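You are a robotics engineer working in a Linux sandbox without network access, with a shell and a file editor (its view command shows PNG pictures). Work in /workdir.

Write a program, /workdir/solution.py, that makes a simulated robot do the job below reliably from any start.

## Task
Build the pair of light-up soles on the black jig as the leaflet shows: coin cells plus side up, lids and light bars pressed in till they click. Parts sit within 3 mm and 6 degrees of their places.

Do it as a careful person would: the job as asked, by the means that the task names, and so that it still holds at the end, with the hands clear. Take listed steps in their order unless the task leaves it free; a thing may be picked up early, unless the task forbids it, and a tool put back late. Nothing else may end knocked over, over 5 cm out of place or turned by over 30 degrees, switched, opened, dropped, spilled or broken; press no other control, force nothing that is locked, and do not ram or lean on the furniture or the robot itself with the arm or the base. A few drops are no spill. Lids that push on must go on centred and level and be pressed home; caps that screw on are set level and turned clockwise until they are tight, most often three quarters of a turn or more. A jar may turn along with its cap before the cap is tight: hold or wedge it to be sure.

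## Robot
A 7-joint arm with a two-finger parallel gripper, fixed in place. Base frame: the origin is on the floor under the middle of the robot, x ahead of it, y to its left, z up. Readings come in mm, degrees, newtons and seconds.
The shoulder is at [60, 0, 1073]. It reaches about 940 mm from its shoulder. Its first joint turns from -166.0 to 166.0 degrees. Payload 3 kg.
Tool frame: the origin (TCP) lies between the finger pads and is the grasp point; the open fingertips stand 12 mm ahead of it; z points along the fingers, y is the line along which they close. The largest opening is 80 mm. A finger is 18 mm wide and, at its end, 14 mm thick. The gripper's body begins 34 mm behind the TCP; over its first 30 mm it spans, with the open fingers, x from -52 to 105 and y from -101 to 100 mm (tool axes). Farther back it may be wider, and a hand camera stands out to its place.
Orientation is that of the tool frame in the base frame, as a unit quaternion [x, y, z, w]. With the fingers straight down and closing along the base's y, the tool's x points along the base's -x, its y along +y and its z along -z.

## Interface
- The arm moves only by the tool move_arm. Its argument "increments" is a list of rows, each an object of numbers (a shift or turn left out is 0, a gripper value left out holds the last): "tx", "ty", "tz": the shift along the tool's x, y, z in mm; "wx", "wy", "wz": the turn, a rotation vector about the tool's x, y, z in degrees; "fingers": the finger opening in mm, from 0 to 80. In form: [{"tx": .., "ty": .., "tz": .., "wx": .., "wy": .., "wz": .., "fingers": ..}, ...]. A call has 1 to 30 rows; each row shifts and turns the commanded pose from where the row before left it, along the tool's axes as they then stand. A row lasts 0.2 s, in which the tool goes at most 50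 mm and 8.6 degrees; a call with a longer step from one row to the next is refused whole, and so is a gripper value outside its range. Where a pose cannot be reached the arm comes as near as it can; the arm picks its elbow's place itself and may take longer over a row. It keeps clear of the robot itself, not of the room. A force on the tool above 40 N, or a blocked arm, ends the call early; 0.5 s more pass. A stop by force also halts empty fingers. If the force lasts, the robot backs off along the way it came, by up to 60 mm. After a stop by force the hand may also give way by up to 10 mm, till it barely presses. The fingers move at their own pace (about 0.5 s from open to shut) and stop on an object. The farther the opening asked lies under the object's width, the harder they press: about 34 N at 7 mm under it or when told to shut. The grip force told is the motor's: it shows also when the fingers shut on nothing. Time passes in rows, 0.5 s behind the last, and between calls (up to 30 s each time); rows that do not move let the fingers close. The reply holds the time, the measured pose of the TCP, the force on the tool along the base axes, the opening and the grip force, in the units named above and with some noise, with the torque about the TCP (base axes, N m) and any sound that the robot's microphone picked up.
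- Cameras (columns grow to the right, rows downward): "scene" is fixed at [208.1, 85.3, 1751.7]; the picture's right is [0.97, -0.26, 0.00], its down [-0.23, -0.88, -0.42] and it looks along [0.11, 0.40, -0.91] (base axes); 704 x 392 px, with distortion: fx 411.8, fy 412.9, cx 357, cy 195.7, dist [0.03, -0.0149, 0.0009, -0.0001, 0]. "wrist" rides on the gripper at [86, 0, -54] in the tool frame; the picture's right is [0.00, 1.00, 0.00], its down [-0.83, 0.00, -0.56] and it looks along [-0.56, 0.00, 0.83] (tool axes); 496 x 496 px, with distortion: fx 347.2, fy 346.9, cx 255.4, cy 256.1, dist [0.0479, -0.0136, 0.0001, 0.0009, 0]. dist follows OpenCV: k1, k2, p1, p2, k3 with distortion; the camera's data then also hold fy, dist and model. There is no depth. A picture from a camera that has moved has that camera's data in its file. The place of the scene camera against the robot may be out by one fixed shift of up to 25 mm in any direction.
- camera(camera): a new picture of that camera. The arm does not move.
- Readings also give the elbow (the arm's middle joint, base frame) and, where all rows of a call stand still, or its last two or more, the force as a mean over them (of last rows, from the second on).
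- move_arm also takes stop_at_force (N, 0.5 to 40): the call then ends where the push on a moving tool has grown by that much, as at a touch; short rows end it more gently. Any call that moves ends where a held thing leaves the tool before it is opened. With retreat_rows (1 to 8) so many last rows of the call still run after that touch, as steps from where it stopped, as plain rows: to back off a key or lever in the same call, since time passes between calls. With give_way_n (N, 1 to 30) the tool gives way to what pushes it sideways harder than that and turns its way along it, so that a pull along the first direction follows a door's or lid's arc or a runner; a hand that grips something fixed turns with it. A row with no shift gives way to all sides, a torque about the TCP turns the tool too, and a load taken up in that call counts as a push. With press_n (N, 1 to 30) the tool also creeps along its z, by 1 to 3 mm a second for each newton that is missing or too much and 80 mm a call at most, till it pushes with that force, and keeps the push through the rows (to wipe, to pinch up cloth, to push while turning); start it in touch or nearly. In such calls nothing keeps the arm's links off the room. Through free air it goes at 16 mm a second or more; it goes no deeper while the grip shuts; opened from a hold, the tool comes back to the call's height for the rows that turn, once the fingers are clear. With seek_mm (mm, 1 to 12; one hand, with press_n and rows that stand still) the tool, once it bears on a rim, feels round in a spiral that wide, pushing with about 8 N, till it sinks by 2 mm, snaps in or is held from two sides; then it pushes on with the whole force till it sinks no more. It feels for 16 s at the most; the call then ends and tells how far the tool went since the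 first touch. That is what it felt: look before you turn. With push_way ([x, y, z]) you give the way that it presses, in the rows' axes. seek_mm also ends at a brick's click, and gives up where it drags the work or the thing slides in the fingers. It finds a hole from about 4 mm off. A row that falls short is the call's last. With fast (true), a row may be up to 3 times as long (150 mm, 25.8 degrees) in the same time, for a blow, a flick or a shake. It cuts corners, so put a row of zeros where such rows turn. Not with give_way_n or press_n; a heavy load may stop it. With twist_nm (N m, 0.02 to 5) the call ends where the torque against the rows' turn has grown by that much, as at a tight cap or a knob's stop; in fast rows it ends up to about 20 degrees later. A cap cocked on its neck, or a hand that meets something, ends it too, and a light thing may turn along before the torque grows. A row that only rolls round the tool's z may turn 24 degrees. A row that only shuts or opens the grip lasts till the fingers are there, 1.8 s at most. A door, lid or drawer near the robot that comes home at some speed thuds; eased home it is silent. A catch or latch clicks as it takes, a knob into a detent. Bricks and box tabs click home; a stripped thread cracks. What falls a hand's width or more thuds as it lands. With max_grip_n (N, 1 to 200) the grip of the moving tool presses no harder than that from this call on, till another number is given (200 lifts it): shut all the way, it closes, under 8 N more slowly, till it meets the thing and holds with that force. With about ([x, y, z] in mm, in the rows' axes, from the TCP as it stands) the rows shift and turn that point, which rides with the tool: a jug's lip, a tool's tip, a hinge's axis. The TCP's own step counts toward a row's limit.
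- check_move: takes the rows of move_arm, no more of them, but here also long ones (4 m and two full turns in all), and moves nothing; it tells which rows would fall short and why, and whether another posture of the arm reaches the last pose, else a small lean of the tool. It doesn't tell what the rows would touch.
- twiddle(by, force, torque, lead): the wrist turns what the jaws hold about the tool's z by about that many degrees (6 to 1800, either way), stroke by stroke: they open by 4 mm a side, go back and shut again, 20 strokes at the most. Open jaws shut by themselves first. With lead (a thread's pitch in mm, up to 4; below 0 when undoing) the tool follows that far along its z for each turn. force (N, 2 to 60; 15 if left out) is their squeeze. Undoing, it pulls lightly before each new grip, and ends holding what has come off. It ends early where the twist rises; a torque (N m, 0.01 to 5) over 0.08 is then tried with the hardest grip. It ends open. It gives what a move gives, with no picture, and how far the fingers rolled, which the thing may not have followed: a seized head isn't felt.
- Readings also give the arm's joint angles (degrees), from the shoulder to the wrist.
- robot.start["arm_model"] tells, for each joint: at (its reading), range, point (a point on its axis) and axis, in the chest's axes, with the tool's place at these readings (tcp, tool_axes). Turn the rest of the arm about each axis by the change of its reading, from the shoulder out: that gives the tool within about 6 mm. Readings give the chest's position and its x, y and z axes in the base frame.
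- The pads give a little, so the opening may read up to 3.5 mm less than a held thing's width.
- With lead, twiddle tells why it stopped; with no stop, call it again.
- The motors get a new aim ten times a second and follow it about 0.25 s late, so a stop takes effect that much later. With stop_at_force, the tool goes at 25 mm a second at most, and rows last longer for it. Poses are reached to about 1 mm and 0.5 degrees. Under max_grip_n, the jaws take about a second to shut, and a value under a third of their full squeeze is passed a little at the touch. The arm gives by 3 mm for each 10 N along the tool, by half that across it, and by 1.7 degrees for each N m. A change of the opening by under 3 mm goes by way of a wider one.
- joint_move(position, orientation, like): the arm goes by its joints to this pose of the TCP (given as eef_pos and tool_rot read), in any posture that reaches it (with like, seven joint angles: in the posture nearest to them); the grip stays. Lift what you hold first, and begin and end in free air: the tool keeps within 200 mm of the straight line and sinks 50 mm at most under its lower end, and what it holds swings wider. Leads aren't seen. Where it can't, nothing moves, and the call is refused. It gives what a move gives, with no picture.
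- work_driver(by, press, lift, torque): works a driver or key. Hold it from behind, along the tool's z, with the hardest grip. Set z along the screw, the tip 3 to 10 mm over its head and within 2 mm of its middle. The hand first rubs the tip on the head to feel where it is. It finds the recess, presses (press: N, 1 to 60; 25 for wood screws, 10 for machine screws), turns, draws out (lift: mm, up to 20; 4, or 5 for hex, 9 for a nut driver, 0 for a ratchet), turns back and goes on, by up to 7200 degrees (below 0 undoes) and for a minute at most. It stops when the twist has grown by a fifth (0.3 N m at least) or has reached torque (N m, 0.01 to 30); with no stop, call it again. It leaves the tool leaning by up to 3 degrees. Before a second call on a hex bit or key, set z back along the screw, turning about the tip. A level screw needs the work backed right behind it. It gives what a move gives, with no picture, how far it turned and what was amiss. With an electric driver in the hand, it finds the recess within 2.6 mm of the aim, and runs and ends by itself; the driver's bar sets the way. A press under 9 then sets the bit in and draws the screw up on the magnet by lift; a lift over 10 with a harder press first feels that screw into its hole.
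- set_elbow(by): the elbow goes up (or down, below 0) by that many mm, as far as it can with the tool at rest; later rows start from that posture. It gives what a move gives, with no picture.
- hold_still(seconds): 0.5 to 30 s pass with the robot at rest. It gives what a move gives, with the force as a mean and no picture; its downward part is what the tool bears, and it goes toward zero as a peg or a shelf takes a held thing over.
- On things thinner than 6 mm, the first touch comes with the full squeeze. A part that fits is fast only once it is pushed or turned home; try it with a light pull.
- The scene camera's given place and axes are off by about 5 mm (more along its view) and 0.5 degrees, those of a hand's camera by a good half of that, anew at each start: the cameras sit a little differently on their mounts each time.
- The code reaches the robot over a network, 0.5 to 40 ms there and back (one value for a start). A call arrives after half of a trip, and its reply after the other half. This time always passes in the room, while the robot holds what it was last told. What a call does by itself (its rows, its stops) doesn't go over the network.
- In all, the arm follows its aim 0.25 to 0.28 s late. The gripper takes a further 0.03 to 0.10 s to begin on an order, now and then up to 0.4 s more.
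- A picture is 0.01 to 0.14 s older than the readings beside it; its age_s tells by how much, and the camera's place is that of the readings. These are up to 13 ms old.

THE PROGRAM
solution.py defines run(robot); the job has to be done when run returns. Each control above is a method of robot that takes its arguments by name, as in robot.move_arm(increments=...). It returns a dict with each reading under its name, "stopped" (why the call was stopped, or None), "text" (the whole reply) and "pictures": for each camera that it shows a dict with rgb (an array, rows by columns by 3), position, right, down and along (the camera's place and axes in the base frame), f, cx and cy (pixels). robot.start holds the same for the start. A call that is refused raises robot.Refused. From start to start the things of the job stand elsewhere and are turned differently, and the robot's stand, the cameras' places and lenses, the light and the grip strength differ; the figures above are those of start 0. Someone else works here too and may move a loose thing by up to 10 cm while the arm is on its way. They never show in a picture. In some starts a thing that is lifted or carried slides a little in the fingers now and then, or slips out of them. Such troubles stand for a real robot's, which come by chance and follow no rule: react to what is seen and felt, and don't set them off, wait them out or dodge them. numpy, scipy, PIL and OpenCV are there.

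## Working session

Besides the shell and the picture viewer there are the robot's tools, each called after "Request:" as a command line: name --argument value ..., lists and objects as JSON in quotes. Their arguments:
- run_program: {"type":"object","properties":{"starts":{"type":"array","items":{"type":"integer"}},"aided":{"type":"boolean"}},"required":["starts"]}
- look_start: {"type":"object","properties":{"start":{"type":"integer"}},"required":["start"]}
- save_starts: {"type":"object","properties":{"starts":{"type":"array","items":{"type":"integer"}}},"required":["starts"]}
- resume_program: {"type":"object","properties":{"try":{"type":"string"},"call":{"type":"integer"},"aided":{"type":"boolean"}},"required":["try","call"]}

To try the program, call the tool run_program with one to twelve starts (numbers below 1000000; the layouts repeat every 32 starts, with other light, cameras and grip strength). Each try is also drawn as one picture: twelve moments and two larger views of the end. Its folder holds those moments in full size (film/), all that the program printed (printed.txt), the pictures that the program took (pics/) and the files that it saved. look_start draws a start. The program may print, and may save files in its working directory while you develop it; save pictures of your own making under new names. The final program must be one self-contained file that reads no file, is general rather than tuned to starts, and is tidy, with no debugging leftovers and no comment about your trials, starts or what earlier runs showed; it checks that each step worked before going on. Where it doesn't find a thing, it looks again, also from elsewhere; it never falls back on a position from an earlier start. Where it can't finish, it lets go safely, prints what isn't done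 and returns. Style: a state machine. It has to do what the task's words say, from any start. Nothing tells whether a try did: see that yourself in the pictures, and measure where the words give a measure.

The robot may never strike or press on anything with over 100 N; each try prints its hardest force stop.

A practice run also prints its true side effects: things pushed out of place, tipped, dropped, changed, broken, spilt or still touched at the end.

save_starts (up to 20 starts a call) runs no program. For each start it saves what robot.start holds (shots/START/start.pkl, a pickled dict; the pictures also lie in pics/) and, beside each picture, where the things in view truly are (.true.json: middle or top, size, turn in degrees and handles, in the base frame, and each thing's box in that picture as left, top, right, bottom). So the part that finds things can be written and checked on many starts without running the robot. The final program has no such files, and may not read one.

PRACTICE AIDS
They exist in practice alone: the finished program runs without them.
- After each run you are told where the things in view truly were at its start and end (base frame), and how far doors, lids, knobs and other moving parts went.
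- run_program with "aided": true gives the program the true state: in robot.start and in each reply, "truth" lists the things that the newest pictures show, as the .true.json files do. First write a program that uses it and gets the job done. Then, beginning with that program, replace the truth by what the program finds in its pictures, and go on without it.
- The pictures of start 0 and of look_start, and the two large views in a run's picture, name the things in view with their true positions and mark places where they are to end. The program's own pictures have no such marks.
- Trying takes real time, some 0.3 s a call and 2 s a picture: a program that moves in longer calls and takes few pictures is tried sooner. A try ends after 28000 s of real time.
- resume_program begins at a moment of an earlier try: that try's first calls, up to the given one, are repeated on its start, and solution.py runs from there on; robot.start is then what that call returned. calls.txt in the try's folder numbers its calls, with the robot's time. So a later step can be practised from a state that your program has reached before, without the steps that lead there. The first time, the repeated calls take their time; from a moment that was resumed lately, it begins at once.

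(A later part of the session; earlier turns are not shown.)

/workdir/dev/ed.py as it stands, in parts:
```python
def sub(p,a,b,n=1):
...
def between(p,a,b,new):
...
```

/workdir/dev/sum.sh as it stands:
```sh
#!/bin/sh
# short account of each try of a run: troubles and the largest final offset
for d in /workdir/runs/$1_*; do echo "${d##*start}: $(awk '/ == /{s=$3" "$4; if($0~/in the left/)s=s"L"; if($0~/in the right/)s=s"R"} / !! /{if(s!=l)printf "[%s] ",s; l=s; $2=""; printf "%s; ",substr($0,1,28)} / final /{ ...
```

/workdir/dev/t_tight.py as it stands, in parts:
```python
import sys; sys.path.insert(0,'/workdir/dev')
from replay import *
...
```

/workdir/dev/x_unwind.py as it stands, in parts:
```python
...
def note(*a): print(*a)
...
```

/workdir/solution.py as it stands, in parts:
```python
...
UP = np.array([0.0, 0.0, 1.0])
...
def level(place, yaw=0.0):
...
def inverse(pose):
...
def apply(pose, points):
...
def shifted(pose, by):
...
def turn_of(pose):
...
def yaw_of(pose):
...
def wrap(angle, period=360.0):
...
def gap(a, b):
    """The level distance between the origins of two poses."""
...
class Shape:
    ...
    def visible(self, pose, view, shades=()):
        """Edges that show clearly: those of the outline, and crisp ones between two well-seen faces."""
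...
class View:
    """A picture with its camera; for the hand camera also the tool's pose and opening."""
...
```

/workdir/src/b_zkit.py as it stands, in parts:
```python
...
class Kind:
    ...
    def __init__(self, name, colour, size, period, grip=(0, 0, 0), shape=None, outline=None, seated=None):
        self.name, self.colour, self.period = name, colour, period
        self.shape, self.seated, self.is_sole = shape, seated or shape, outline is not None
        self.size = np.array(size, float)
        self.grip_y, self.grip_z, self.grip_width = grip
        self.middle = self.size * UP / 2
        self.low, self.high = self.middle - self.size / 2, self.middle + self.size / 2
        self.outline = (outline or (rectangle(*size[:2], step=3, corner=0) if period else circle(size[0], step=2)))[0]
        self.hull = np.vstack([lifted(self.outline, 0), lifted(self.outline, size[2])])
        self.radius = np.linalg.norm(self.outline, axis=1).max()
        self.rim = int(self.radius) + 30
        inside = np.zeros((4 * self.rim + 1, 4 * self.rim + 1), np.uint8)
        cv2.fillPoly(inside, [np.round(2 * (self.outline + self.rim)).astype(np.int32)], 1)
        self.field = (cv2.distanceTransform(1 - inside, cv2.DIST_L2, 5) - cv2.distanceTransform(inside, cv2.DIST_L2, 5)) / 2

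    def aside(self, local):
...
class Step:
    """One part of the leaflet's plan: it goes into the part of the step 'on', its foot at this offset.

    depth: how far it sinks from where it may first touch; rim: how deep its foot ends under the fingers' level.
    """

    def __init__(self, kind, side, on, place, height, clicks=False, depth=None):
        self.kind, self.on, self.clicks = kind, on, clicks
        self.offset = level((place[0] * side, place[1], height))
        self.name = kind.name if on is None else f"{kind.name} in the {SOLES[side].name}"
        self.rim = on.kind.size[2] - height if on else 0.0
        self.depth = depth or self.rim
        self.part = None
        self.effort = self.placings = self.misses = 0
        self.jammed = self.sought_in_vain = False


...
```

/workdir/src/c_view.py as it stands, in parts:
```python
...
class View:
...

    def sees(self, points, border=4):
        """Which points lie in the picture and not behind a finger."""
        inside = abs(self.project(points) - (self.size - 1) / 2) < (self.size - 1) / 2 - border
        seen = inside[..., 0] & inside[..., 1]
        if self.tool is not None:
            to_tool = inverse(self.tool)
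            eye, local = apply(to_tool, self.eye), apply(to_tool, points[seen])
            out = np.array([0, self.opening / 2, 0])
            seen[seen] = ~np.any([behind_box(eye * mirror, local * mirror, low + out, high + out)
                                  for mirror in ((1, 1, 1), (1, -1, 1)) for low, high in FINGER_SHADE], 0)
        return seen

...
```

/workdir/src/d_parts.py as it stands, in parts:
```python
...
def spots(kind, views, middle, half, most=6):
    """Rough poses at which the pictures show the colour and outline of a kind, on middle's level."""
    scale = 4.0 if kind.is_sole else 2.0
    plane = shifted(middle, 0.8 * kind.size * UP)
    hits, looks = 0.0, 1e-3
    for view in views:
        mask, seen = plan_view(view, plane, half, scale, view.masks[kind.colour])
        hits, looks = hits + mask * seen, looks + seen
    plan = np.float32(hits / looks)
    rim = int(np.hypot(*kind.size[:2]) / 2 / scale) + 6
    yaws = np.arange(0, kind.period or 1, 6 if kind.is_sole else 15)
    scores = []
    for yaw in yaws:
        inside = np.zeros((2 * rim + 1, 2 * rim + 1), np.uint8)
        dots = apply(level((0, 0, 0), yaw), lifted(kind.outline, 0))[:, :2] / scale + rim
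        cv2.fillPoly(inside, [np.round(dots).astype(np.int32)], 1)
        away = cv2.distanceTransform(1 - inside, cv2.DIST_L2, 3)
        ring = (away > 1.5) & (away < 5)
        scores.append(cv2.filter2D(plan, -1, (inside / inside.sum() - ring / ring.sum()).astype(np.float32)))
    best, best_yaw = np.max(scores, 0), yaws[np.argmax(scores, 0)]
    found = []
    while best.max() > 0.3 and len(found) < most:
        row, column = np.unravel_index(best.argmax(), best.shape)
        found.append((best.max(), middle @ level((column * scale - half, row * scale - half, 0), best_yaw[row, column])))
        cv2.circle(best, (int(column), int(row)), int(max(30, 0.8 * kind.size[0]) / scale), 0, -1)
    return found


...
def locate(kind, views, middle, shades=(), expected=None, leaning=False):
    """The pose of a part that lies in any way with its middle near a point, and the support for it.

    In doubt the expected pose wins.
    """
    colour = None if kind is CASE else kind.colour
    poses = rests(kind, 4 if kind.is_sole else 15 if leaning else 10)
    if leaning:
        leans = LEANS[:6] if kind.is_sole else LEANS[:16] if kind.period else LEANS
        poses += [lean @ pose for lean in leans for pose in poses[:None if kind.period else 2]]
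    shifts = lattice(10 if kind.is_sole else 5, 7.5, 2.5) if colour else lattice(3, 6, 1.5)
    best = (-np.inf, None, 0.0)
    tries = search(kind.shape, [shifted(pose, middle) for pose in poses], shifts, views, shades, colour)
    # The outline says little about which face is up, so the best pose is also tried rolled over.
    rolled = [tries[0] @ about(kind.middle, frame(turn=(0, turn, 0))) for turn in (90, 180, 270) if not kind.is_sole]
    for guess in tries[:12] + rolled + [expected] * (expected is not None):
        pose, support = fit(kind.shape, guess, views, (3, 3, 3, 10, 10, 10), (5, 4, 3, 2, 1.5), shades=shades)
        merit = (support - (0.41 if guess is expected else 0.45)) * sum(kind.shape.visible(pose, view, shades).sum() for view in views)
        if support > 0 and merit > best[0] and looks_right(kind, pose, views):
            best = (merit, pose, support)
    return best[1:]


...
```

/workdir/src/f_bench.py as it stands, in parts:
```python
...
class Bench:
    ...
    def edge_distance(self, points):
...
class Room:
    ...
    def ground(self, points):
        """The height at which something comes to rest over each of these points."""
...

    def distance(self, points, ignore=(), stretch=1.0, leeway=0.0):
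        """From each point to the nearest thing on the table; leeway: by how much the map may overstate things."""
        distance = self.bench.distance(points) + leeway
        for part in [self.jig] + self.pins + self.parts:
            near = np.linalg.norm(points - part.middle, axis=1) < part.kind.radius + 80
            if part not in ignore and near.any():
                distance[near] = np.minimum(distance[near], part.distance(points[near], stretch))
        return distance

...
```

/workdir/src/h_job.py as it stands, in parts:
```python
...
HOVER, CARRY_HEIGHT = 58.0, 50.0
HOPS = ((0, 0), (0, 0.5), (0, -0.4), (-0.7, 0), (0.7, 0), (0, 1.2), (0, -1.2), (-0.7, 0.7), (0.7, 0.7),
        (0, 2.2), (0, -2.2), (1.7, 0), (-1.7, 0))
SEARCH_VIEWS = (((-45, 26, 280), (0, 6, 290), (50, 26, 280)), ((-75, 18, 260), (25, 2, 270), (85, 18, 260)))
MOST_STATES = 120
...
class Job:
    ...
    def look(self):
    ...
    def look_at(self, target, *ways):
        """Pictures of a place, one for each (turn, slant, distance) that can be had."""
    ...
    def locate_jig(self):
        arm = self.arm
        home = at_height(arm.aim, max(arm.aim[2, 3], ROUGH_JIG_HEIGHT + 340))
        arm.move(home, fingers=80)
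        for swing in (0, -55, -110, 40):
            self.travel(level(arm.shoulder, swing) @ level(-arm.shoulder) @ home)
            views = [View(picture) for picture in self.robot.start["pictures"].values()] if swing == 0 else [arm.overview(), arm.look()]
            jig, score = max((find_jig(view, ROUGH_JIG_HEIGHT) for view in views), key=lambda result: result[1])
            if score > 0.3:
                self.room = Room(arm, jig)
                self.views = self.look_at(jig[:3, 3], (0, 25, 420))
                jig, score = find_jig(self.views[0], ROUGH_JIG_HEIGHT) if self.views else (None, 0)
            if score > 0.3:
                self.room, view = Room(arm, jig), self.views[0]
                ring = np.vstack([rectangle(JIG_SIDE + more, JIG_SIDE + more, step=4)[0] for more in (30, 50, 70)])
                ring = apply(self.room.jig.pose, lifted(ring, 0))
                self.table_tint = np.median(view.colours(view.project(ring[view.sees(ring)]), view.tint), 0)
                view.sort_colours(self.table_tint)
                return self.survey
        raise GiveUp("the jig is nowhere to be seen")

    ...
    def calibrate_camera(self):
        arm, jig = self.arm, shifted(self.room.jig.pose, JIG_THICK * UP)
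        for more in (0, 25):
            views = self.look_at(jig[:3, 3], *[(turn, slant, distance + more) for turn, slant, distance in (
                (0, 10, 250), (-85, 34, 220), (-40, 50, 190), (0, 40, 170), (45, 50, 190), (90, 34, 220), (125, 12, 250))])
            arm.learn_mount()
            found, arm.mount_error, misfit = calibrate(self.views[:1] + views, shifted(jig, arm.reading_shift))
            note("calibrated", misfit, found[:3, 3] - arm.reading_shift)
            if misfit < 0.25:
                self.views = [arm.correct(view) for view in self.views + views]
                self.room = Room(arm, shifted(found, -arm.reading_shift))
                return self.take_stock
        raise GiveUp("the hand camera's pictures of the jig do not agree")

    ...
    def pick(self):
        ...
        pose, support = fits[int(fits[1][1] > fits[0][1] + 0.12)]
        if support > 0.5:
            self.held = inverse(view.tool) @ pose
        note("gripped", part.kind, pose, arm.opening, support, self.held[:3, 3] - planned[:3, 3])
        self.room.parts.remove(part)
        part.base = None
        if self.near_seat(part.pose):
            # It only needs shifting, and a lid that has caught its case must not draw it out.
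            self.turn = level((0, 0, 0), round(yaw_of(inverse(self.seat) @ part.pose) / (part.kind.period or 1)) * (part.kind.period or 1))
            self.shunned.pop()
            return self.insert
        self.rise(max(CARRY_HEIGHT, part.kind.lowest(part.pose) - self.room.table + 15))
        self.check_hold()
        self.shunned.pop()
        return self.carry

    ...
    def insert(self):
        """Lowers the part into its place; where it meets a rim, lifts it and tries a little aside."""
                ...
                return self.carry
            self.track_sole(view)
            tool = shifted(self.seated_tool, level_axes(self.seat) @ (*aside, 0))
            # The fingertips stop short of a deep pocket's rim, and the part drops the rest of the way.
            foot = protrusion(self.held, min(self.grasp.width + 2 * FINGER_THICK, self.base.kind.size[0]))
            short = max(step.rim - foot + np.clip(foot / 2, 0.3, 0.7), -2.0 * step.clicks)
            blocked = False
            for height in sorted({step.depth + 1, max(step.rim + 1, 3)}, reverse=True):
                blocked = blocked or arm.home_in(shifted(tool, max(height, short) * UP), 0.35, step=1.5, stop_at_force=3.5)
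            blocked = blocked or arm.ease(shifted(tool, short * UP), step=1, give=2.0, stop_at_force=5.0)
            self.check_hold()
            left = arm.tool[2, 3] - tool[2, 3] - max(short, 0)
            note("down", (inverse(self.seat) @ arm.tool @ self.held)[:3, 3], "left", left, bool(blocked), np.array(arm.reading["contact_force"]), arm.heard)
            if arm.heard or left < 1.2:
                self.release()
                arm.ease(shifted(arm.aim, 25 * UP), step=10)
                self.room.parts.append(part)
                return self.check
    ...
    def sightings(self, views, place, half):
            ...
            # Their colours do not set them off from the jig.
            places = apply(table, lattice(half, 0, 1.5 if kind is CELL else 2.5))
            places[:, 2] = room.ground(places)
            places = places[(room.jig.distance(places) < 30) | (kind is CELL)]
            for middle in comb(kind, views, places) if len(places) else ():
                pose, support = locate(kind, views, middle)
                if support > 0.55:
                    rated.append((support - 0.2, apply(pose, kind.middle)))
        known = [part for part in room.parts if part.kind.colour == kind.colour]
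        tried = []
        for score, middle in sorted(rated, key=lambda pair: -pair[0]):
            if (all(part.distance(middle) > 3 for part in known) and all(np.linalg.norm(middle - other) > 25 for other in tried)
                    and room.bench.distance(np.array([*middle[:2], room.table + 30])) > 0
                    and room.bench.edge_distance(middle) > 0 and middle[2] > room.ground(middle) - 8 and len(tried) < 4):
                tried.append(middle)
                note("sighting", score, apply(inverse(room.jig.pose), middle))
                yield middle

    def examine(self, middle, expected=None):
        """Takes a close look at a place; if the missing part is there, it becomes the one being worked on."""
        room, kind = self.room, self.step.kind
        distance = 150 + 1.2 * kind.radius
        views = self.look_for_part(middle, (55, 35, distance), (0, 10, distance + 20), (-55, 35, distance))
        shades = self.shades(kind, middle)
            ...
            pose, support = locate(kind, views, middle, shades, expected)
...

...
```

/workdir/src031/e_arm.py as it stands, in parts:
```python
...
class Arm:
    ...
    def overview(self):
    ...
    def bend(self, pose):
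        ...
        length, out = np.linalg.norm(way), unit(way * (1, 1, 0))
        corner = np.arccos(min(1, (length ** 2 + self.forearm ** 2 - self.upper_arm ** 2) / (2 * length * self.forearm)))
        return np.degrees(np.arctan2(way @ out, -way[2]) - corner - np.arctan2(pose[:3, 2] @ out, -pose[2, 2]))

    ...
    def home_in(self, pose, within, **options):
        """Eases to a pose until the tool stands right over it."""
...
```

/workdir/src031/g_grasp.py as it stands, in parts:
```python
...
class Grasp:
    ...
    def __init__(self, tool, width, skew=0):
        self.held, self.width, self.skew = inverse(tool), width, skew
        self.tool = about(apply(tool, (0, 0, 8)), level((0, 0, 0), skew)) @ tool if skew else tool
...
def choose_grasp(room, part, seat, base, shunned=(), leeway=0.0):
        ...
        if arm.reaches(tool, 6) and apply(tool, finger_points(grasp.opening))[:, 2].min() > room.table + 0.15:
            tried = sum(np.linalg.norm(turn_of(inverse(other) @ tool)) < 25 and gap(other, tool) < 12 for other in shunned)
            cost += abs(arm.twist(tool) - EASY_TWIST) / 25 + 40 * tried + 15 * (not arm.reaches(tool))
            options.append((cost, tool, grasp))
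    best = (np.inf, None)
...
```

```bash
cd /workdir && cat > /tmp/e3.py <<'E'
import sys; sys.path.insert(0,'/workdir/dev')
from ed import *
p='src/b_zkit.py'
sub(p,'''        self.field = (cv2.distanceTransform(1 - inside, cv2.DIST_L2, 5) - cv2.distanceTransform(inside, cv2.DIST_L2, 5)) / 2
''','''        outward, inward = (cv2.distanceTransform(mask, cv2.DIST_L2, 5) for mask in (1 - inside, inside))
        self.field = (outward - inward) / 2
''')
sub(p,'''    depth: how far it sinks from where it may first touch; rim: how deep its foot ends under the fingers' level.
''','''    depth: how far it sinks from where it may first touch; rim: how deep its foot ends under the fingers' level.
    effort, placings, misses: the states spent on it, and how often it was put in or no grasp was found.
''')
p='src/d_parts.py'
sub(p,'''        found.append((best.max(), middle @ level((column * scale - half, row * scale - half, 0), best_yaw[row, column])))
''','''        place = (column * scale - half, row * scale - half, 0)
        found.append((best.max(), middle @ level(place, best_yaw[row, column])))
''')
sub(p,'''        merit = (support - (0.41 if guess is expected else 0.45)) * sum(kind.shape.visible(pose, view, shades).sum() for view in views)
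''','''        edges = sum(kind.shape.visible(pose, view, shades).sum() for view in views)
        merit = (support - (0.41 if guess is expected else 0.45)) * edges
''')
p='src/e_arm.py'
sub(p,'''        corner = np.arccos(min(1, (length ** 2 + self.forearm ** 2 - self.upper_arm ** 2) / (2 * length * self.forearm)))
''','''        cosine = (length ** 2 + self.forearm ** 2 - self.upper_arm ** 2) / (2 * length * self.forearm)
        corner = np.arccos(min(1, cosine))
''')
p='src/g_grasp.py'
sub(p,'''            tried = sum(np.linalg.norm(turn_of(inverse(other) @ tool)) < 25 and gap(other, tool) < 12 for other in shunned)
''','''            tried = sum(np.linalg.norm(turn_of(inverse(other) @ tool)) < 25 and gap(other, tool) < 12
                        for other in shunned)
''')
p='src/h_job.py'
sub(p,'''            views = [View(picture) for picture in self.robot.start["pictures"].values()] if swing == 0 else [arm.overview(), arm.look()]
''','''            views = [arm.overview(), arm.look()] if swing else map(View, self.robot.start["pictures"].values())
''')
sub(p,'''            views = self.look_at(jig[:3, 3], *[(turn, slant, distance + more) for turn, slant, distance in (
                (0, 10, 250), (-85, 34, 220), (-40, 50, 190), (0, 40, 170), (45, 50, 190), (90, 34, 220), (125, 12, 250))])
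''','''            views = self.look_at(jig[:3, 3], *np.add(CALIBRATION_VIEWS, (0, 0, more)))
''')
sub(p,'''SEARCH_VIEWS = (''','''# Ways of looking, as (turn, slant, distance).
CALIBRATION_VIEWS = ((0, 10, 250), (-85, 34, 220), (-40, 50, 190), (0, 40, 170), (45, 50, 190), (90, 34, 220),
                     (125, 12, 250))
SEARCH_VIEWS = (''')
sub(p,'''HOPS = ((0, 0)''','''# Where to try, one after the other, a part that meets the rim of its place.
HOPS = ((0, 0)''')
sub(p,'''            self.turn = level((0, 0, 0), round(yaw_of(inverse(self.seat) @ part.pose) / (part.kind.period or 1)) * (part.kind.period or 1))
''','''            yaw = yaw_of(inverse(self.seat) @ part.pose)
            self.turn = level((0, 0, 0), yaw - wrap(yaw, part.kind.period or 1))
''')
sub(p,'''                blocked = blocked or arm.home_in(shifted(tool, max(height, short) * UP), 0.35, step=1.5, stop_at_force=3.5)
''','''                above = shifted(tool, max(height, short) * UP)
                blocked = blocked or arm.home_in(above, 0.35, step=1.5, stop_at_force=3.5)
''')
between(p,'''        known = [part for part in room.parts if part.kind.colour == kind.colour]''','''    def examine(''','''        tried = []
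        for _, middle in sorted(rated, key=lambda pair: -pair[0]):
            is_new = all(np.linalg.norm(middle - other) > 25 for other in tried)
            if len(tried) < 4 and is_new and room.has_place_for(kind, middle):
                tried.append(middle)
                note("sighting", _, apply(inverse(room.jig.pose), middle))
                yield middle

''')
sub('src/f_bench.py','''    def distance(self, points, ignore=(), stretch=1.0, leeway=0.0):''','''    def has_place_for(self, kind, middle):
        """Whether an unknown part can lie here: over the table, and neither in a tall thing nor in a like part."""
        return (self.bench.edge_distance(middle) > 0 and middle[2] > self.ground(middle) - 8
                and self.bench.distance(np.array([*middle[:2], self.table + 30])) > 0
                and all(part.distance(middle) > 3 for part in self.parts if part.kind.colour == kind.colour))

    def distance(self, points, ignore=(), stretch=1.0, leeway=0.0):''')
E
python /tmp/e3.py && sh final.sh && awk 'length>120{print FILENAME":"FNR": "$0}' solution.py
cat > dev/lint.py <<'E'
import ast,re,collections,builtins
s=open('/workdir/solution.py').read(); t=ast.parse(s)
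loads=collections.Counter(n.id for n in ast.walk(t) if isinstance(n,ast.Name) and isinstance(n.ctx,ast.Load))
attrs=collections.Counter(n.attr for n in ast.walk(t) if isinstance(n,ast.Attribute) and isinstance(n.ctx,ast.Load))
for n in ast.walk(t):
    if isinstance(n,(ast.FunctionDef,ast.ClassDef)) and not loads[n.name] and not attrs[n.name] and not n.name.startswith('__'): print('unused def',n.name)
    if isinstance(n,ast.Attribute) and isinstance(n.ctx,ast.Store) and not attrs[n.attr]: print('unused attr',n.attr)
    if isinstance(n,ast.alias) and not loads[n.asname or n.name]: print('unused import',n.name)
    if isinstance(n,ast.FunctionDef):
        L={m.id for m in ast.walk(n) if isinstance(m,ast.Name) and isinstance(m.ctx,ast.Load)}
        for m in ast.walk(n):
            v=m.id if isinstance(m,ast.Name) and isinstance(m.ctx,ast.Store) else m.arg if isinstance(m,ast.arg) else None
            if v and v not in L and v not in('_','self'): print('unused',n.name,v)
for n in t.body:
    if isinstance(n,ast.Assign):
        for m in ast.walk(n):
            if isinstance(m,ast.Name) and isinstance(m.ctx,ast.Store) and not loads[m.id]: print('unused const',m.id)
stores={n.id for n in ast.walk(t) if isinstance(n,ast.Name) and isinstance(n.ctx,ast.Store)}|{n.name for n in ast.walk(t) if isinstance(n,(ast.FunctionDef,ast.ClassDef,ast.ExceptHandler))}|{n.arg for n in ast.walk(t) if isinstance(n,ast.arg)}|{n.asname or n.name for n in ast.walk(t) if isinstance(n,ast.alias)}
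print('undefined',[v for v in loads if v not in stores and not hasattr(builtins,v)], len(s.splitlines()),'lines')
E
python dev/lint.py; sh build.sh
```

```text
unused edge_scores row
unused edge_scores row
unused edge_scores row
unused def on_plane
unused attr skew
undefined [] 2037 lines
```

```bash
cd /workdir && python - <<'E'
import sys,textwrap; sys.path.insert(0,'/workdir/dev')
from ed import *
s=open('src/c_view.py').read(); i=s.index('    def on_plane'); j=s.index('    def sees')
open('dev/lib.py','a').write(textwrap.dedent(s[i:j])+'View.on_plane=on_plane\n')
between('src/c_view.py','    def on_plane','    def sees','')
sub('src/g_grasp.py','self.held, self.width, self.skew = inverse(tool), width, skew','self.held, self.width = inverse(tool), width')
E
sh final.sh; python dev/lint.py; sh build.sh
```

```text
unused edge_scores row
unused edge_scores row
unused edge_scores row
undefined [] 2029 lines
```

Request:
run_program --starts '[152,153,154,155,156,157,158,159]'

```text
start 152: the program ran to its end; ended at 716 s after 509 calls; force stops 0; side effects: none; picture: runs/032_start152/film.png
truly, at the start (base frame, mm): left trainer sole middle [301.0, 570.0, 751.0], turned -39.0 degrees; battery case middle [402.0, 209.0, 748.0], turned -134.0 degrees; coin cell middle [268.0, 701.0, 759.0], turned -39.0 degrees; forefoot pad middle [174.0, 603.0, 746.0], turned -20.0 degrees; right trainer sole middle [609.0, 361.0, 751.0], turned -54.0 degrees; battery case middle [280.0, 374.0, 748.0], turned -110.0 degrees; coin cell middle [655.0, 275.0, 759.0], turned -55.0 degrees; forefoot pad middle [447.0, 164.0, 746.0], turned 113.0 degrees; light bar middle [364.0, 304.0, 746.0], turned 171.0 degrees; light bar middle [384.0, 662.0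, 746.0], turned -158.0 degrees; battery lid middle [215.0, 449.0, 744.0], turned 77.0 degrees; light bar middle [517.0, 239.0, 746.0], turned 38.0 degrees; light bar middle [441.0, 263.0, 746.0], turned 27.0 degrees; battery lid middle [559.0, 162.0, 744.0], turned 137.0 degrees; parts board middle [655.0, 275.0, 748.0], turned -55.0 degrees
truly, at the end (base frame, mm): left trainer sole middle [413.0, 494.0, 761.0], turned -45.0 degrees; battery case middle [445.0, 379.0, 767.0], turned 135.0 degrees; forefoot pad middle [446.0, 525.0, 772.0], turned 68.0 degrees; right trainer sole middle [486.0, 420.0, 761.0], turned -45.0 degrees; battery case middle [372.0, 453.0, 767.0], turned 135.0 degrees; forefoot pad middle [518.0, 453.0, 772.0], turned 120.0 degrees; light bar middle [397.0, 501.0, 771.0], turned 135.0 degrees; light bar middle [420.0, 477.0, 771.0], turned 135.0 degrees; battery lid middle [372.0, 453.0, 775.0], turned -45.0 degrees; light bar middle [493.0, 404.0, 771.0], turned -46.0 degrees; light bar middle [470.0, 428.0, 771.0], turned -45.0 degrees; battery lid middle [445.0, 379.0, 775.0], turned 135.0 degrees; light-up sole leaflet middle [679.0, 632.0, 873.0], turned -53.0 degrees; parts board middle [655.0, 275.0, 748.0], turned -55.0 degrees; parts board middle [268.0, 701.0, 748.0], turned -39.0 degrees; medium heel part middle [205.0, 763.0, 770.0], turned -42.0 degrees
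forefoot pad in the left sole: it slipped from the fingers
Both soles are built.

start 153: the program ran to its end; ended at 532 s after 427 calls; force stops 0; side effects: none; picture: runs/032_start153/film.png
truly, at the start (base frame, mm): left trainer sole middle [327.0, 657.0, 751.0], turned -40.0 degrees; battery case middle [183.0, 640.0, 748.0], turned -52.0 degrees; coin cell middle [257.0, 746.0, 759.0], turned -30.0 degrees; forefoot pad middle [106.0, 585.0, 746.0], turned 39.0 degrees; right trainer sole middle [648.0, 449.0, 751.0], turned -42.0 degrees; battery case middle [382.0, 320.0, 748.0], turned 150.0 degrees; coin cell middle [718.0, 394.0, 759.0], turned -63.0 degrees; forefoot pad middle [483.0, 222.0, 746.0], turned 2.0 degrees; light bar middle [232.0, 572.0, 746.0], turned 48.0 degrees; light bar middle [315.0, 427.0, 746.0], turned 79.0 degrees; battery lid middle [219.0, 482.0, 744.0], turned -129.0 degrees; light bar middle [437.0, 349.0, 746.0], turned 67.0 degrees; light bar middle [618.0, 318.0, 746.0], turned 149.0 degrees; battery lid middle [428.0, 281.0, 744.0], turned -6.0 degrees; parts board middle [257.0, 746.0, 748.0], turned -30.0 degrees; light-up sole leaflet middle [573.0, 779.0, 873.0], turned -54.0 degrees
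truly, at the end (base frame, mm): left trainer sole middle [414.0, 565.0, 761.0], turned -45.0 degrees; battery case middle [445.0, 451.0, 767.0], turned -44.0 degrees; forefoot pad middle [447.0, 597.0, 772.0], turned -26.0 degrees; right trainer sole middle [487.0, 492.0, 761.0], turned -46.0 degrees; forefoot pad middle [518.0, 524.0, 772.0], turned 6.0 degrees; light bar middle [397.0, 572.0, 771.0], turned -45.0 degrees; light bar middle [421.0, 549.0, 771.0], turned -44.0 degrees; battery lid middle [373.0, 523.0, 775.0], turned 135.0 degrees; light bar middle [493.0, 475.0, 771.0], turned 134.0 degrees; light bar middle [470.0, 499.0, 771.0], turned 135.0 degrees; battery lid middle [445.0, 451.0, 775.0], turned -44.0 degrees; light-up sole leaflet middle [573.0, 779.0, 873.0], turned -54.0 degrees; parts board middle [257.0, 746.0, 748.0], turned -30.0 degrees; parts board middle [718.0, 394.0, 748.0], turned -63.0 degrees; medium heel part middle [205.0, 834.0, 770.0], turned -42.0 degrees; large top block middle [113.0, 743.0, 759.0], turned -43.0 degrees
red light bar in the right sole: the hand met something on its way down
red light bar in the right sole: the hand met something on its way down
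Both soles are built.

start 154: the program ran to its end; ended at 508 s after 416 calls; force stops 0; side effects: none; picture: runs/032_start154/film.png
truly, at the start (base frame, mm): left trainer sole middle [687.0, 277.0, 751.0], turned -86.0 degrees; battery case middle [491.0, 228.0, 748.0], turned -162.0 degrees; coin cell middle [729.0, 406.0, 759.0], turned -97.0 degrees; forefoot pad middle [606.0, 426.0, 746.0], turned 14.0 degrees; right trainer sole middle [698.0, -85.0, 751.0], turned -85.0 degrees; battery case middle [539.0, 12.0, 748.0], turned -175.0 degrees; coin cell middle [661.0, -174.0, 759.0], turned -103.0 degrees; forefoot pad middle [504.0, -80.0, 746.0], turned 150.0 degrees; light bar middle [560.0, 318.0, 746.0], turned -178.0 degrees; light bar middle [483.0, 68.0, 746.0], turned 165.0 degrees; battery lid middle [536.0, 401.0, 744.0], turned -22.0 degrees; light bar middle [492.0, 152.0, 746.0], turned 56.0 degrees; light bar middle [550.0, 145.0, 746.0], turned 162.0 degrees; battery lid middle [587.0, -179.0, 744.0], turned -65.0 degrees; parts board middle [661.0, -174.0, 748.0], turned -103.0 degrees
truly, at the end (base frame, mm): left trainer sole middle [691.0, 157.0, 761.0], turned -89.0 degrees; battery case middle [633.0, 156.0, 767.0], turned 90.0 degrees; forefoot pad middle [737.0, 156.0, 772.0], turned -80.0 degrees; right trainer sole middle [691.0, 54.0, 761.0], turned -90.0 degrees; battery case middle [633.0, 54.0, 767.0], turned 89.0 degrees; forefoot pad middle [737.0, 55.0, 772.0], turned 135.0 degrees; light bar middle [684.0, 173.0, 771.0], turned 90.0 degrees; light bar middle [685.0, 70.0, 771.0], turned 90.0 degrees; battery lid middle [633.0, 156.0, 775.0], turned -89.0 degrees; light bar middle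 [685.0, 37.0, 771.0], turned 89.0 degrees; light bar middle [685.0, 140.0, 771.0], turned 91.0 degrees; battery lid middle [633.0, 54.0, 775.0], turned -91.0 degrees; light-up sole leaflet middle [969.0, 107.0, 873.0], turned -86.0 degrees; parts board middle [661.0, -174.0, 748.0], turned -103.0 degrees; parts board middle [729.0, 406.0, 748.0], turned -97.0 degrees; medium heel part middle [735.0, 495.0, 770.0], turned -87.0 degrees
left sole: it slipped from the fingers
Both soles are built.

start 155: the program ran to its end; ended at 512 s after 431 calls; force stops 0; side effects: none; picture: runs/032_start155/film.png
truly, at the start (base frame, mm): left trainer sole middle [246.0, 575.0, 751.0], turned -30.0 degrees; battery case middle [272.0, 347.0, 748.0], turned 36.0 degrees; forefoot pad middle [139.0, 477.0, 746.0], turned -133.0 degrees; right trainer sole middle [607.0, 428.0, 751.0], turned -41.0 degrees; battery case middle [497.0, 275.0, 748.0], turned -135.0 degrees; coin cell middle [652.0, 344.0, 759.0], turned -51.0 degrees; forefoot pad middle [589.0, 276.0, 746.0], turned -156.0 degrees; light bar middle [233.0, 407.0, 746.0], turned 90.0 degrees; battery lid middle [357.0, 350.0, 744.0], turned -42.0 degrees; light bar middle [441.0, 266.0, 746.0], turned -119.0 degrees; light bar middle [431.0, 208.0, 746.0], turned 84.0 degrees; battery lid middle [518.0, 184.0, 744.0], turned -97.0 degrees; parts board middle [652.0, 344.0, 748.0], turned -51.0 degrees; light-up sole leaflet middle [508.0, 775.0, 873.0], turned -53.0 degrees
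truly, at the end (base frame, mm): left trainer sole middle [378.0, 529.0, 761.0], turned -45.0 degrees; battery case middle [337.0, 487.0, 767.0], turned -45.0 degrees; forefoot pad middle [411.0, 560.0, 772.0], turned 168.0 degrees; right trainer sole middle [452.0, 456.0, 761.0], turned -45.0 degrees; forefoot pad middle [484.0, 488.0, 772.0], turned -158.0 degrees; light bar middle [362.0, 536.0, 771.0], turned 135.0 degrees; light bar middle [385.0, 512.0, 771.0], turned 134.0 degrees; battery lid middle [337.0, 487.0, 775.0], turned -45.0 degrees; light bar middle [459.0, 439.0, 771.0], turned -46.0 degrees; light bar middle [436.0, 463.0, 771.0], turned 136.0 degrees; battery lid middle [410.0, 415.0, 775.0], turned -45.0 degrees; light-up sole leaflet middle [508.0, 775.0, 873.0], turned -53.0 degrees; parts board middle [652.0, 345.0, 748.0], turned -51.0 degrees; parts board middle [226.0, 726.0, 748.0], turned -62.0 degrees; medium heel part middle [170.0, 799.0, 770.0], turned -42.0 degrees; large top block middle [77.0, 708.0, 759.0], turned -43.0 degrees
right sole: it is not where it was
Both soles are built.

start 156: the program ran to its end; ended at 641 s after 500 calls; force stops 0; side effects: none; picture: runs/032_start156/film.png
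truly, at the start (base frame, mm): left trainer sole middle [267.0, 740.0, 751.0], turned -46.0 degrees; battery case middle [403.0, 385.0, 748.0], turned -120.0 degrees; coin cell middle [225.0, 809.0, 759.0], turned -36.0 degrees; forefoot pad middle [203.0, 555.0, 746.0], turned -38.0 degrees; right trainer sole middle [522.0, 473.0, 751.0], turned -44.0 degrees; battery case middle [298.0, 408.0, 748.0], turned -34.0 degrees; coin cell middle [636.0, 447.0, 759.0], turned -33.0 degrees; forefoot pad middle [541.0, 370.0, 746.0], turned -144.0 degrees; light bar middle [193.0, 623.0, 746.0], turned -93.0 degrees; light bar middle [85.0, 710.0, 746.0], turned -54.0 degrees; battery lid middle [240.0, 437.0, 744.0], turned 140.0 degrees; light bar middle [433.0, 245.0, 746.0], turned 87.0 degrees; light bar middle [467.0, 320.0, 746.0], turned -36.0 degrees; battery lid middle [359.0, 353.0, 744.0], turned -113.0 degrees; parts board middle [636.0, 447.0, 748.0], turned -33.0 degrees
truly, at the end (base frame, mm): left trainer sole middle [342.0, 635.0, 761.0], turned -44.0 degrees; battery case middle [375.0, 520.0, 767.0], turned 135.0 degrees; forefoot pad middle [375.0, 666.0, 772.0], turned -88.0 degrees; right trainer sole middle [416.0, 562.0, 761.0], turned -45.0 degrees; battery case middle [301.0, 593.0, 767.0], turned -45.0 degrees; forefoot pad middle [447.0, 594.0, 772.0], turned -155.0 degrees; light bar middle [326.0, 642.0, 771.0], turned -44.0 degrees; light bar middle [349.0, 619.0, 771.0], turned -45.0 degrees; battery lid middle [301.0, 593.0, 775.0], turned 135.0 degrees; light bar middle [423.0, 545.0, 771.0], turned 135.0 degrees; light bar middle [400.0, 569.0, 771.0], turned -45.0 degrees; battery lid middle [375.0, 520.0, 775.0], turned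 135.0 degrees; light-up sole leaflet middle [504.0, 800.0, 873.0], turned -47.0 degrees; parts board middle [225.0, 809.0, 748.0], turned -36.0 degrees; parts board middle [636.0, 447.0, 748.0], turned -33.0 degrees; medium heel part middle [134.0, 905.0, 770.0], turned -42.0 degrees
red light bar in the left sole: it slipped from the fingers
Both soles are built.

start 157: the program ran to its end; ended at 529 s after 428 calls; force stops 0; side effects: none; picture: runs/032_start157/film.png
truly, at the start (base frame, mm): left trainer sole middle [156.0, 650.0, 751.0], turned -48.0 degrees; battery case middle [177.0, 407.0, 748.0], turned -36.0 degrees; coin cell middle [126.0, 743.0, 759.0], turned -49.0 degrees; forefoot pad middle [-2.0, 580.0, 746.0], turned -35.0 degrees; right trainer sole middle [455.0, 395.0, 751.0], turned -46.0 degrees; battery case middle [212.0, 348.0, 748.0], turned 117.0 degrees; coin cell middle [561.0, 372.0, 759.0], turned -34.0 degrees; forefoot pad middle [453.0, 280.0, 746.0], turned 115.0 degrees; light bar middle [45.0, 537.0, 746.0], turned -157.0 degrees; light bar middle [47.0, 670.0, 746.0], turned 83.0 degrees; battery lid middle [144.0, 487.0, 744.0], turned -64.0 degrees; light bar middle [279.0, 280.0, 746.0], turned -123.0 degrees; light bar middle [363.0, 179.0, 746.0], turned -24.0 degrees; battery lid middle [348.0, 231.0, 744.0], turned -50.0 degrees; small top block middle [-98.0, 674.0, 757.0], turned -42.0 degrees; large top block middle [-29.0, 743.0, 759.0], turned -43.0 degrees
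truly, at the end (base frame, mm): left trainer sole middle [272.0, 565.0, 761.0], turned -45.0 degrees; battery case middle [231.0, 524.0, 767.0], turned -45.0 degrees; forefoot pad middle [306.0, 596.0, 772.0], turned -103.0 degrees; right trainer sole middle [345.0, 491.0, 761.0], turned -45.0 degrees; battery case middle [304.0, 450.0, 767.0], turned 135.0 degrees; forefoot pad middle [376.0, 524.0, 772.0], turned 104.0 degrees; light bar middle [256.0, 572.0, 771.0], turned 135.0 degrees; light bar middle [279.0, 548.0, 771.0], turned -45.0 degrees; battery lid middle [231.0, 524.0, 775.0], turned -45.0 degrees; light bar middle [352.0, 475.0, 771.0], turned 134.0 degrees; light bar middle [329.0, 498.0, 771.0], turned -46.0 degrees; battery lid middle [304.0, 450.0, 775.0], turned -45.0 degrees; light-up sole leaflet middle [442.0, 794.0, 873.0], turned -40.0 degrees; parts board middle [126.0, 743.0, 748.0], turned -49.0 degrees; parts board middle [561.0, 372.0, 748.0], turned -34.0 degrees; medium heel part middle [63.0, 834.0, 770.0], turned -42.0 degrees
coin cell in the right sole: it slipped from the fingers
battery lid in the right sole: it slipped from the fingers
Both soles are built.

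start 158: the program ran to its end; ended at 569 s after 453 calls; force stops 0; side effects: none; picture: runs/032_start158/film.png
truly, at the start (base frame, mm): left trainer sole middle [316.0, 591.0, 751.0], turned -39.0 degrees; battery case middle [332.0, 315.0, 748.0], turned -111.0 degrees; coin cell middle [295.0, 705.0, 759.0], turned -73.0 degrees; forefoot pad middle [244.0, 431.0, 746.0], turned 65.0 degrees; right trainer sole middle [588.0, 342.0, 751.0], turned -49.0 degrees; battery case middle [143.0, 497.0, 748.0], turned 130.0 degrees; coin cell middle [694.0, 322.0, 759.0], turned -33.0 degrees; forefoot pad middle [615.0, 232.0, 746.0], turned -36.0 degrees; light bar middle [311.0, 390.0, 746.0], turned 41.0 degrees; light bar middle [352.0, 246.0, 746.0], turned -167.0 degrees; battery lid middle [138.0, 592.0, 744.0], turned 103.0 degrees; light bar middle [302.0, 282.0, 746.0], turned -126.0 degrees; light bar middle [253.0, 336.0, 746.0], turned 173.0 degrees; battery lid middle [436.0, 194.0, 744.0], turned 88.0 degrees; small top block middle [43.0, 603.0, 757.0], turned -42.0 degrees; large top block middle [113.0, 673.0, 759.0], turned -43.0 degrees
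truly, at the end (base frame, mm): left trainer sole middle [413.0, 494.0, 761.0], turned -45.0 degrees; battery case middle [372.0, 453.0, 767.0], turned 135.0 degrees; forefoot pad middle [446.0, 525.0, 772.0], turned 26.0 degrees; right trainer sole middle [487.0, 421.0, 761.0], turned -45.0 degrees; battery case middle [445.0, 380.0, 767.0], turned 135.0 degrees; forefoot pad middle [517.0, 454.0, 772.0], turned -29.0 degrees; light bar middle [397.0, 501.0, 771.0], turned -45.0 degrees; light bar middle [470.0, 428.0, 771.0], turned 135.0 degrees; battery lid middle [445.0, 380.0, 775.0], turned 135.0 degrees; light bar middle [494.0, 404.0, 771.0], turned 135.0 degrees; light bar middle [420.0, 477.0, 771.0], turned 134.0 degrees; battery lid middle [372.0, 453.0, 775.0], turned 135.0 degrees; light-up sole leaflet middle [656.0, 629.0, 873.0], turned -47.0 degrees; parts board middle [694.0, 322.0, 748.0], turned -33.0 degrees; parts board middle [295.0, 705.0, 748.0], turned -73.0 degrees; medium heel part middle [205.0, 763.0, 770.0], turned -42.0 degrees
left sole: it slipped from the fingers
battery case in the left sole: it slipped from the fingers
Both soles are built.

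start 159: the program ran to its end; ended at 633 s after 506 calls; force stops 0; side effects: none; picture: runs/032_start159/film.png
truly, at the start (base frame, mm): left trainer sole middle [202.0, 674.0, 751.0], turned -37.0 degrees; battery case middle [71.0, 614.0, 748.0], turned -48.0 degrees; coin cell middle [136.0, 778.0, 759.0], turned -35.0 degrees; forefoot pad middle [78.0, 715.0, 746.0], turned 67.0 degrees; right trainer sole middle [468.0, 420.0, 751.0], turned -45.0 degrees; battery case middle [14.0, 518.0, 748.0], turned -112.0 degrees; coin cell middle [557.0, 385.0, 759.0], turned -28.0 degrees; forefoot pad middle [375.0, 290.0, 746.0], turned -123.0 degrees; light bar middle [-17.0, 615.0, 746.0], turned 114.0 degrees; light bar middle [173.0, 396.0, 746.0], turned -121.0 degrees; battery lid middle [91.0, 511.0, 744.0], turned -57.0 degrees; light bar middle [276.0, 244.0, 746.0], turned 176.0 degrees; light bar middle [150.0, 454.0, 746.0], turned 112.0 degrees; battery lid middle [271.0, 323.0, 744.0], turned -162.0 degrees; small top block middle [-98.0, 674.0, 757.0], turned -42.0 degrees; large top block middle [-29.0, 743.0, 759.0], turned -43.0 degrees
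truly, at the end (base frame, mm): left trainer sole middle [272.0, 564.0, 761.0], turned -45.0 degrees; battery case middle [230.0, 522.0, 767.0], turned -45.0 degrees; forefoot pad middle [305.0, 595.0, 772.0], turned -8.0 degrees; right trainer sole middle [345.0, 492.0, 761.0], turned -45.0 degrees; battery case middle [304.0, 451.0, 767.0], turned 135.0 degrees; forefoot pad middle [376.0, 525.0, 772.0], turned -138.0 degrees; light bar middle [255.0, 571.0, 771.0], turned -45.0 degrees; light bar middle [329.0, 499.0, 771.0], turned 135.0 degrees; battery lid middle [230.0, 522.0, 775.0], turned -45.0 degrees; light bar middle [352.0, 475.0, 771.0], turned 135.0 degrees; light bar middle [279.0, 548.0, 771.0], turned 135.0 degrees; battery lid middle [304.0, 451.0, 775.0], turned 135.0 degrees; light-up sole leaflet middle [487.0, 723.0, 873.0], turned -41.0 degrees; parts board middle [270.0, 824.0, 748.0], turned -41.0 degrees; medium heel part middle [63.0, 834.0, 770.0], turned -42.0 degrees; large top block middle [-29.0, 743.0, 759.0], turned -43.0 degrees
coin cell in the left sole: it slipped from the fingers
coin cell in the left sole: the fingers did not get it
coin cell in the left sole: the fingers did not get it
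red light bar in the right sole: it slipped from the fingers
Both soles are built.
```

```bash
cd /workdir; sh dev/sum.sh 032; grep -A16 "== red light bar in the right" runs/032_start153/steps.txt | head -34 | cut -c1-150; echo; grep -A60 "== coin cell in the left" runs/032_start159/steps.txt | head -56 | cut -c1-150
```

```text
152: [battery caseR] 135  hop; 145  hop; [forefoot padL] 374  it slipped from the fin; 394  set down [289.7 611.3 7; 412  set down [276.1 585.7 7; 431  set down [263.9 579.2 7; 450  set down [275.1 585.5 7; max 0.8
153: [battery caseR] 130  hop; [red lightR] 264  the hand met something ; 281  the hand met something ; max 1.3
154: [left sole] 45  it slipped from the fing; [blue lightL] 318  hop; 322  hop; max 1.1
155: [right sole] 65  it is not where it was; [battery caseR] 144  slid battery case [0.4 ; [battery lidL] 226  hop; 233  hop; max 1.9
156: [red lightL] 265  it slipped from the fin; 285  set down [189.6 666.8 7; 305  set down [161.6 681.5 7; 323  set down [147.5 667.6 7; [forefoot padL] 452  hop; max 0.6
157: [coin cellR] 173  it slipped from the fin; 195  slid coin cell [0.8 -0.; [battery lidR] 245  it slipped from the fin; 273  hop; max 0.9
158: [left sole] 44  it slipped from the fing; [battery caseL] 127  it slipped from the fin; [battery lidL] 256  hop; max 0.6
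159: [coin cellL] 157  it slipped from the fin; 177  the fingers did not get; 197  the fingers did not get; [battery lidR] 315  hop; [red lightR] 363  it slipped from the fin; max 0.9
260 == red light bar in the right sole [437.6 349.0 740.0] pitch 0.05 twist -65.48 width 8.90
262 track red light bar 0.99 [-0.2 0.4] -0.06
264 !! the hand met something on its way down
271 sighting 1.02 [117.4 -134.7 6.6]
277 sighting 0.98 [117.4 -135.1 6.6]
277 examined 0.89 [116.8 -134.1 5.8] 5.05
277 found [117.1 -134.7 6.6] 0.00
277 == red light bar in the right sole [437.4 349.2 740.1] pitch 0.00 twist 114.41 width 8.90
279 track red light bar 0.96 [-0.0 -0.7] -0.04
281 !! the hand met something on its way down
288 sighting 1.02 [117.1 -134.7 6.6]
294 sighting 0.98 [117.1 -135.2 6.6]
294 examined 0.87 [117.2 -134.4 6.2] 4.43
294 found [117.4 -134.8 6.6] 0.00
294 == red light bar in the right sole [437.5 348.9 740.1] pitch 0.00 twist -66.85 width 8.90
296 track red light bar 0.99 [0.1 0.2] -0.29
300 at [-0.2 0.7 -0.2]
302 gripped red light bar 8.00 0.83 [0.5 -0.0 0.2]
305 in hand red light bar [0.0 0.0 0.0] [0.0 -0.0 0.0]
305 track right sole 0.88 [0.3 0.2] -0.22
307 in hand red light bar [0.0 0.0 -0.0] [0.0 0.0 0.0]
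307 track right sole 0.84 [0.2 0.1] -0.04
309 down [-0.2 0.3 3.6] left 0.06 False [0.3 0.4 -1.1] 
313 track right sole 0.90 [-0.2 -0.1] -0.19
313 track red light bar 0.99 [-0.4 1.1] -0.30
316 pressed 12.00 -0.18 snap
317 == blue light bar in the left sole [314.8 427.0 739.8] pitch 0.03 twist 109.72 width 8.90
319 track blue light bar 0.96 [-0.0 -0.2] 0.26
326 at [-0.1 0.1 0.2]
328 gripped blue light bar 8.10 0.79 [-0.0 -0.0 -1.0]
331 in hand blue light bar [-0.0 -0.0 -0.0] [-0.0 -0.0 0.0]

148 == coin cell in the left sole [135.1 778.2 757.2] pitch 0.00 twist 41.47 width 20
150 track coin cell 0.79 [1.2 0.2] 0.00
153 at [0.3 0.5 0.4]
155 gripped coin cell 18.40 0.98 [-0.0 0.0 -0.4]
157 !! it slipped from the fingers
163 sighting 0.72 [-298.7 55.9 18.7]
169 sighting 0.58 [-298.6 56.1 18.3]
169 examined 0.90 [-298.7 56.0 20.3] 174.32
169 found [-298.7 56.0 20.3] 5.68
169 == coin cell in the left sole [135.8 777.7 759.1] pitch 6.33 twist 21.62 width 20
171 track coin cell 0.71 [1.2 -1.1] 0.00
175 at [-0.3 -0.0 0.5]
177 !! the fingers did not get it
184 sighting 0.72 [-295.0 65.5 1.3]
190 sighting 0.74 [-294.8 64.9 1.2]
190 examined 0.92 [-294.8 64.9 1.2] 0.99
190 found [-294.6 64.7 1.5] 0.00
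190 == coin cell in the left sole [144.9 781.2 740.4] pitch 0.00 twist 60.33 width 20
192 track coin cell 0.96 [0.7 0.5] -0.00
195 at [-0.2 0.3 0.3]
197 !! the fingers did not get it
204 sighting 0.71 [-237.0 94.8 1.6]
210 sighting 0.64 [-237.1 94.3 1.6]
210 examined 0.84 [-237.2 94.3 1.6] 0.32
210 found [-237.2 94.2 1.5] 0.00
210 == coin cell in the left sole [206.4 761.5 740.4] pitch 0.00 twist -0.78 width 20
212 track coin cell 0.94 [0.6 -0.2] 0.00
215 at [0.3 -0.0 0.1]
217 gripped coin cell 18.30 0.81 [-0.3 0.0 -0.1]
220 in hand coin cell [0.0 0.0 -0.0] [0.0 0.0 -0.0]
220 track left sole 0.84 [0.2 0.0] -0.11
222 in hand coin cell [0.0 -0.0 0.0] [-0.0 -0.0 0.0]
222 track left sole 0.71 [0.0 0.4] 0.08
225 down [-0.2 -0.1 3.5] left -0.01 False [1.3 0.0 0.6] 
229 track left sole 0.90 [0.1 -0.1] -0.02
229 track coin cell 1.00 [-0.2 0.4] 0.00
232 pressed 4.00 0.17 
233 == coin cell in the right sole [557.6 385.3 756.8] pitch 0.00 twist 27.38 width 20
235 track coin cell 0.85 [0.2 0.4] -0.00
239 at [0.3 -0.1 0.1]
241 gripped coin cell 18.60 1.00 [-0.1 0.0 -0.5]
244 in hand coin cell [-0.0 0.0 0.0] [0.0 0.0 -0.0]
244 track right sole 0.86 [0.1 -0.2] -0.04
246 in hand coin cell [0.0 0.0 0.0] [0.0 -0.0 -0.0]
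246 track right sole 0.73 [-0.1 -0.2] -0.02
254 down [-0.2 0.6 4.0] left -0.25 False [1.2 0.3 -0.5] 
258 track right sole 0.95 [0.2 0.1] 0.06
258 track coin cell 1.00 [-0.3 -0.0] 0.00
261 pressed 4.00 -0.02 
262 == battery lid in the left sole [90.8 511.0 740.4] pitch 0.01 twist -53.29 width 28.90
264 track battery lid 1.00 [0.4 -0.1] -0.27
267 at [-0.4 -0.2 -0.2]
269 gripped battery lid 28.10 0.99 [0.5 0.0 -0.0]
272 in hand battery lid [-0.0 -0.0 0.0] [-0.0 -0.0 -0.0]
272 track left sole 0.88 [-0.7 -0.1] 0.37
274 in hand battery lid [0.0 -0.0 0.0] [0.0 -0.0 0.0]
```

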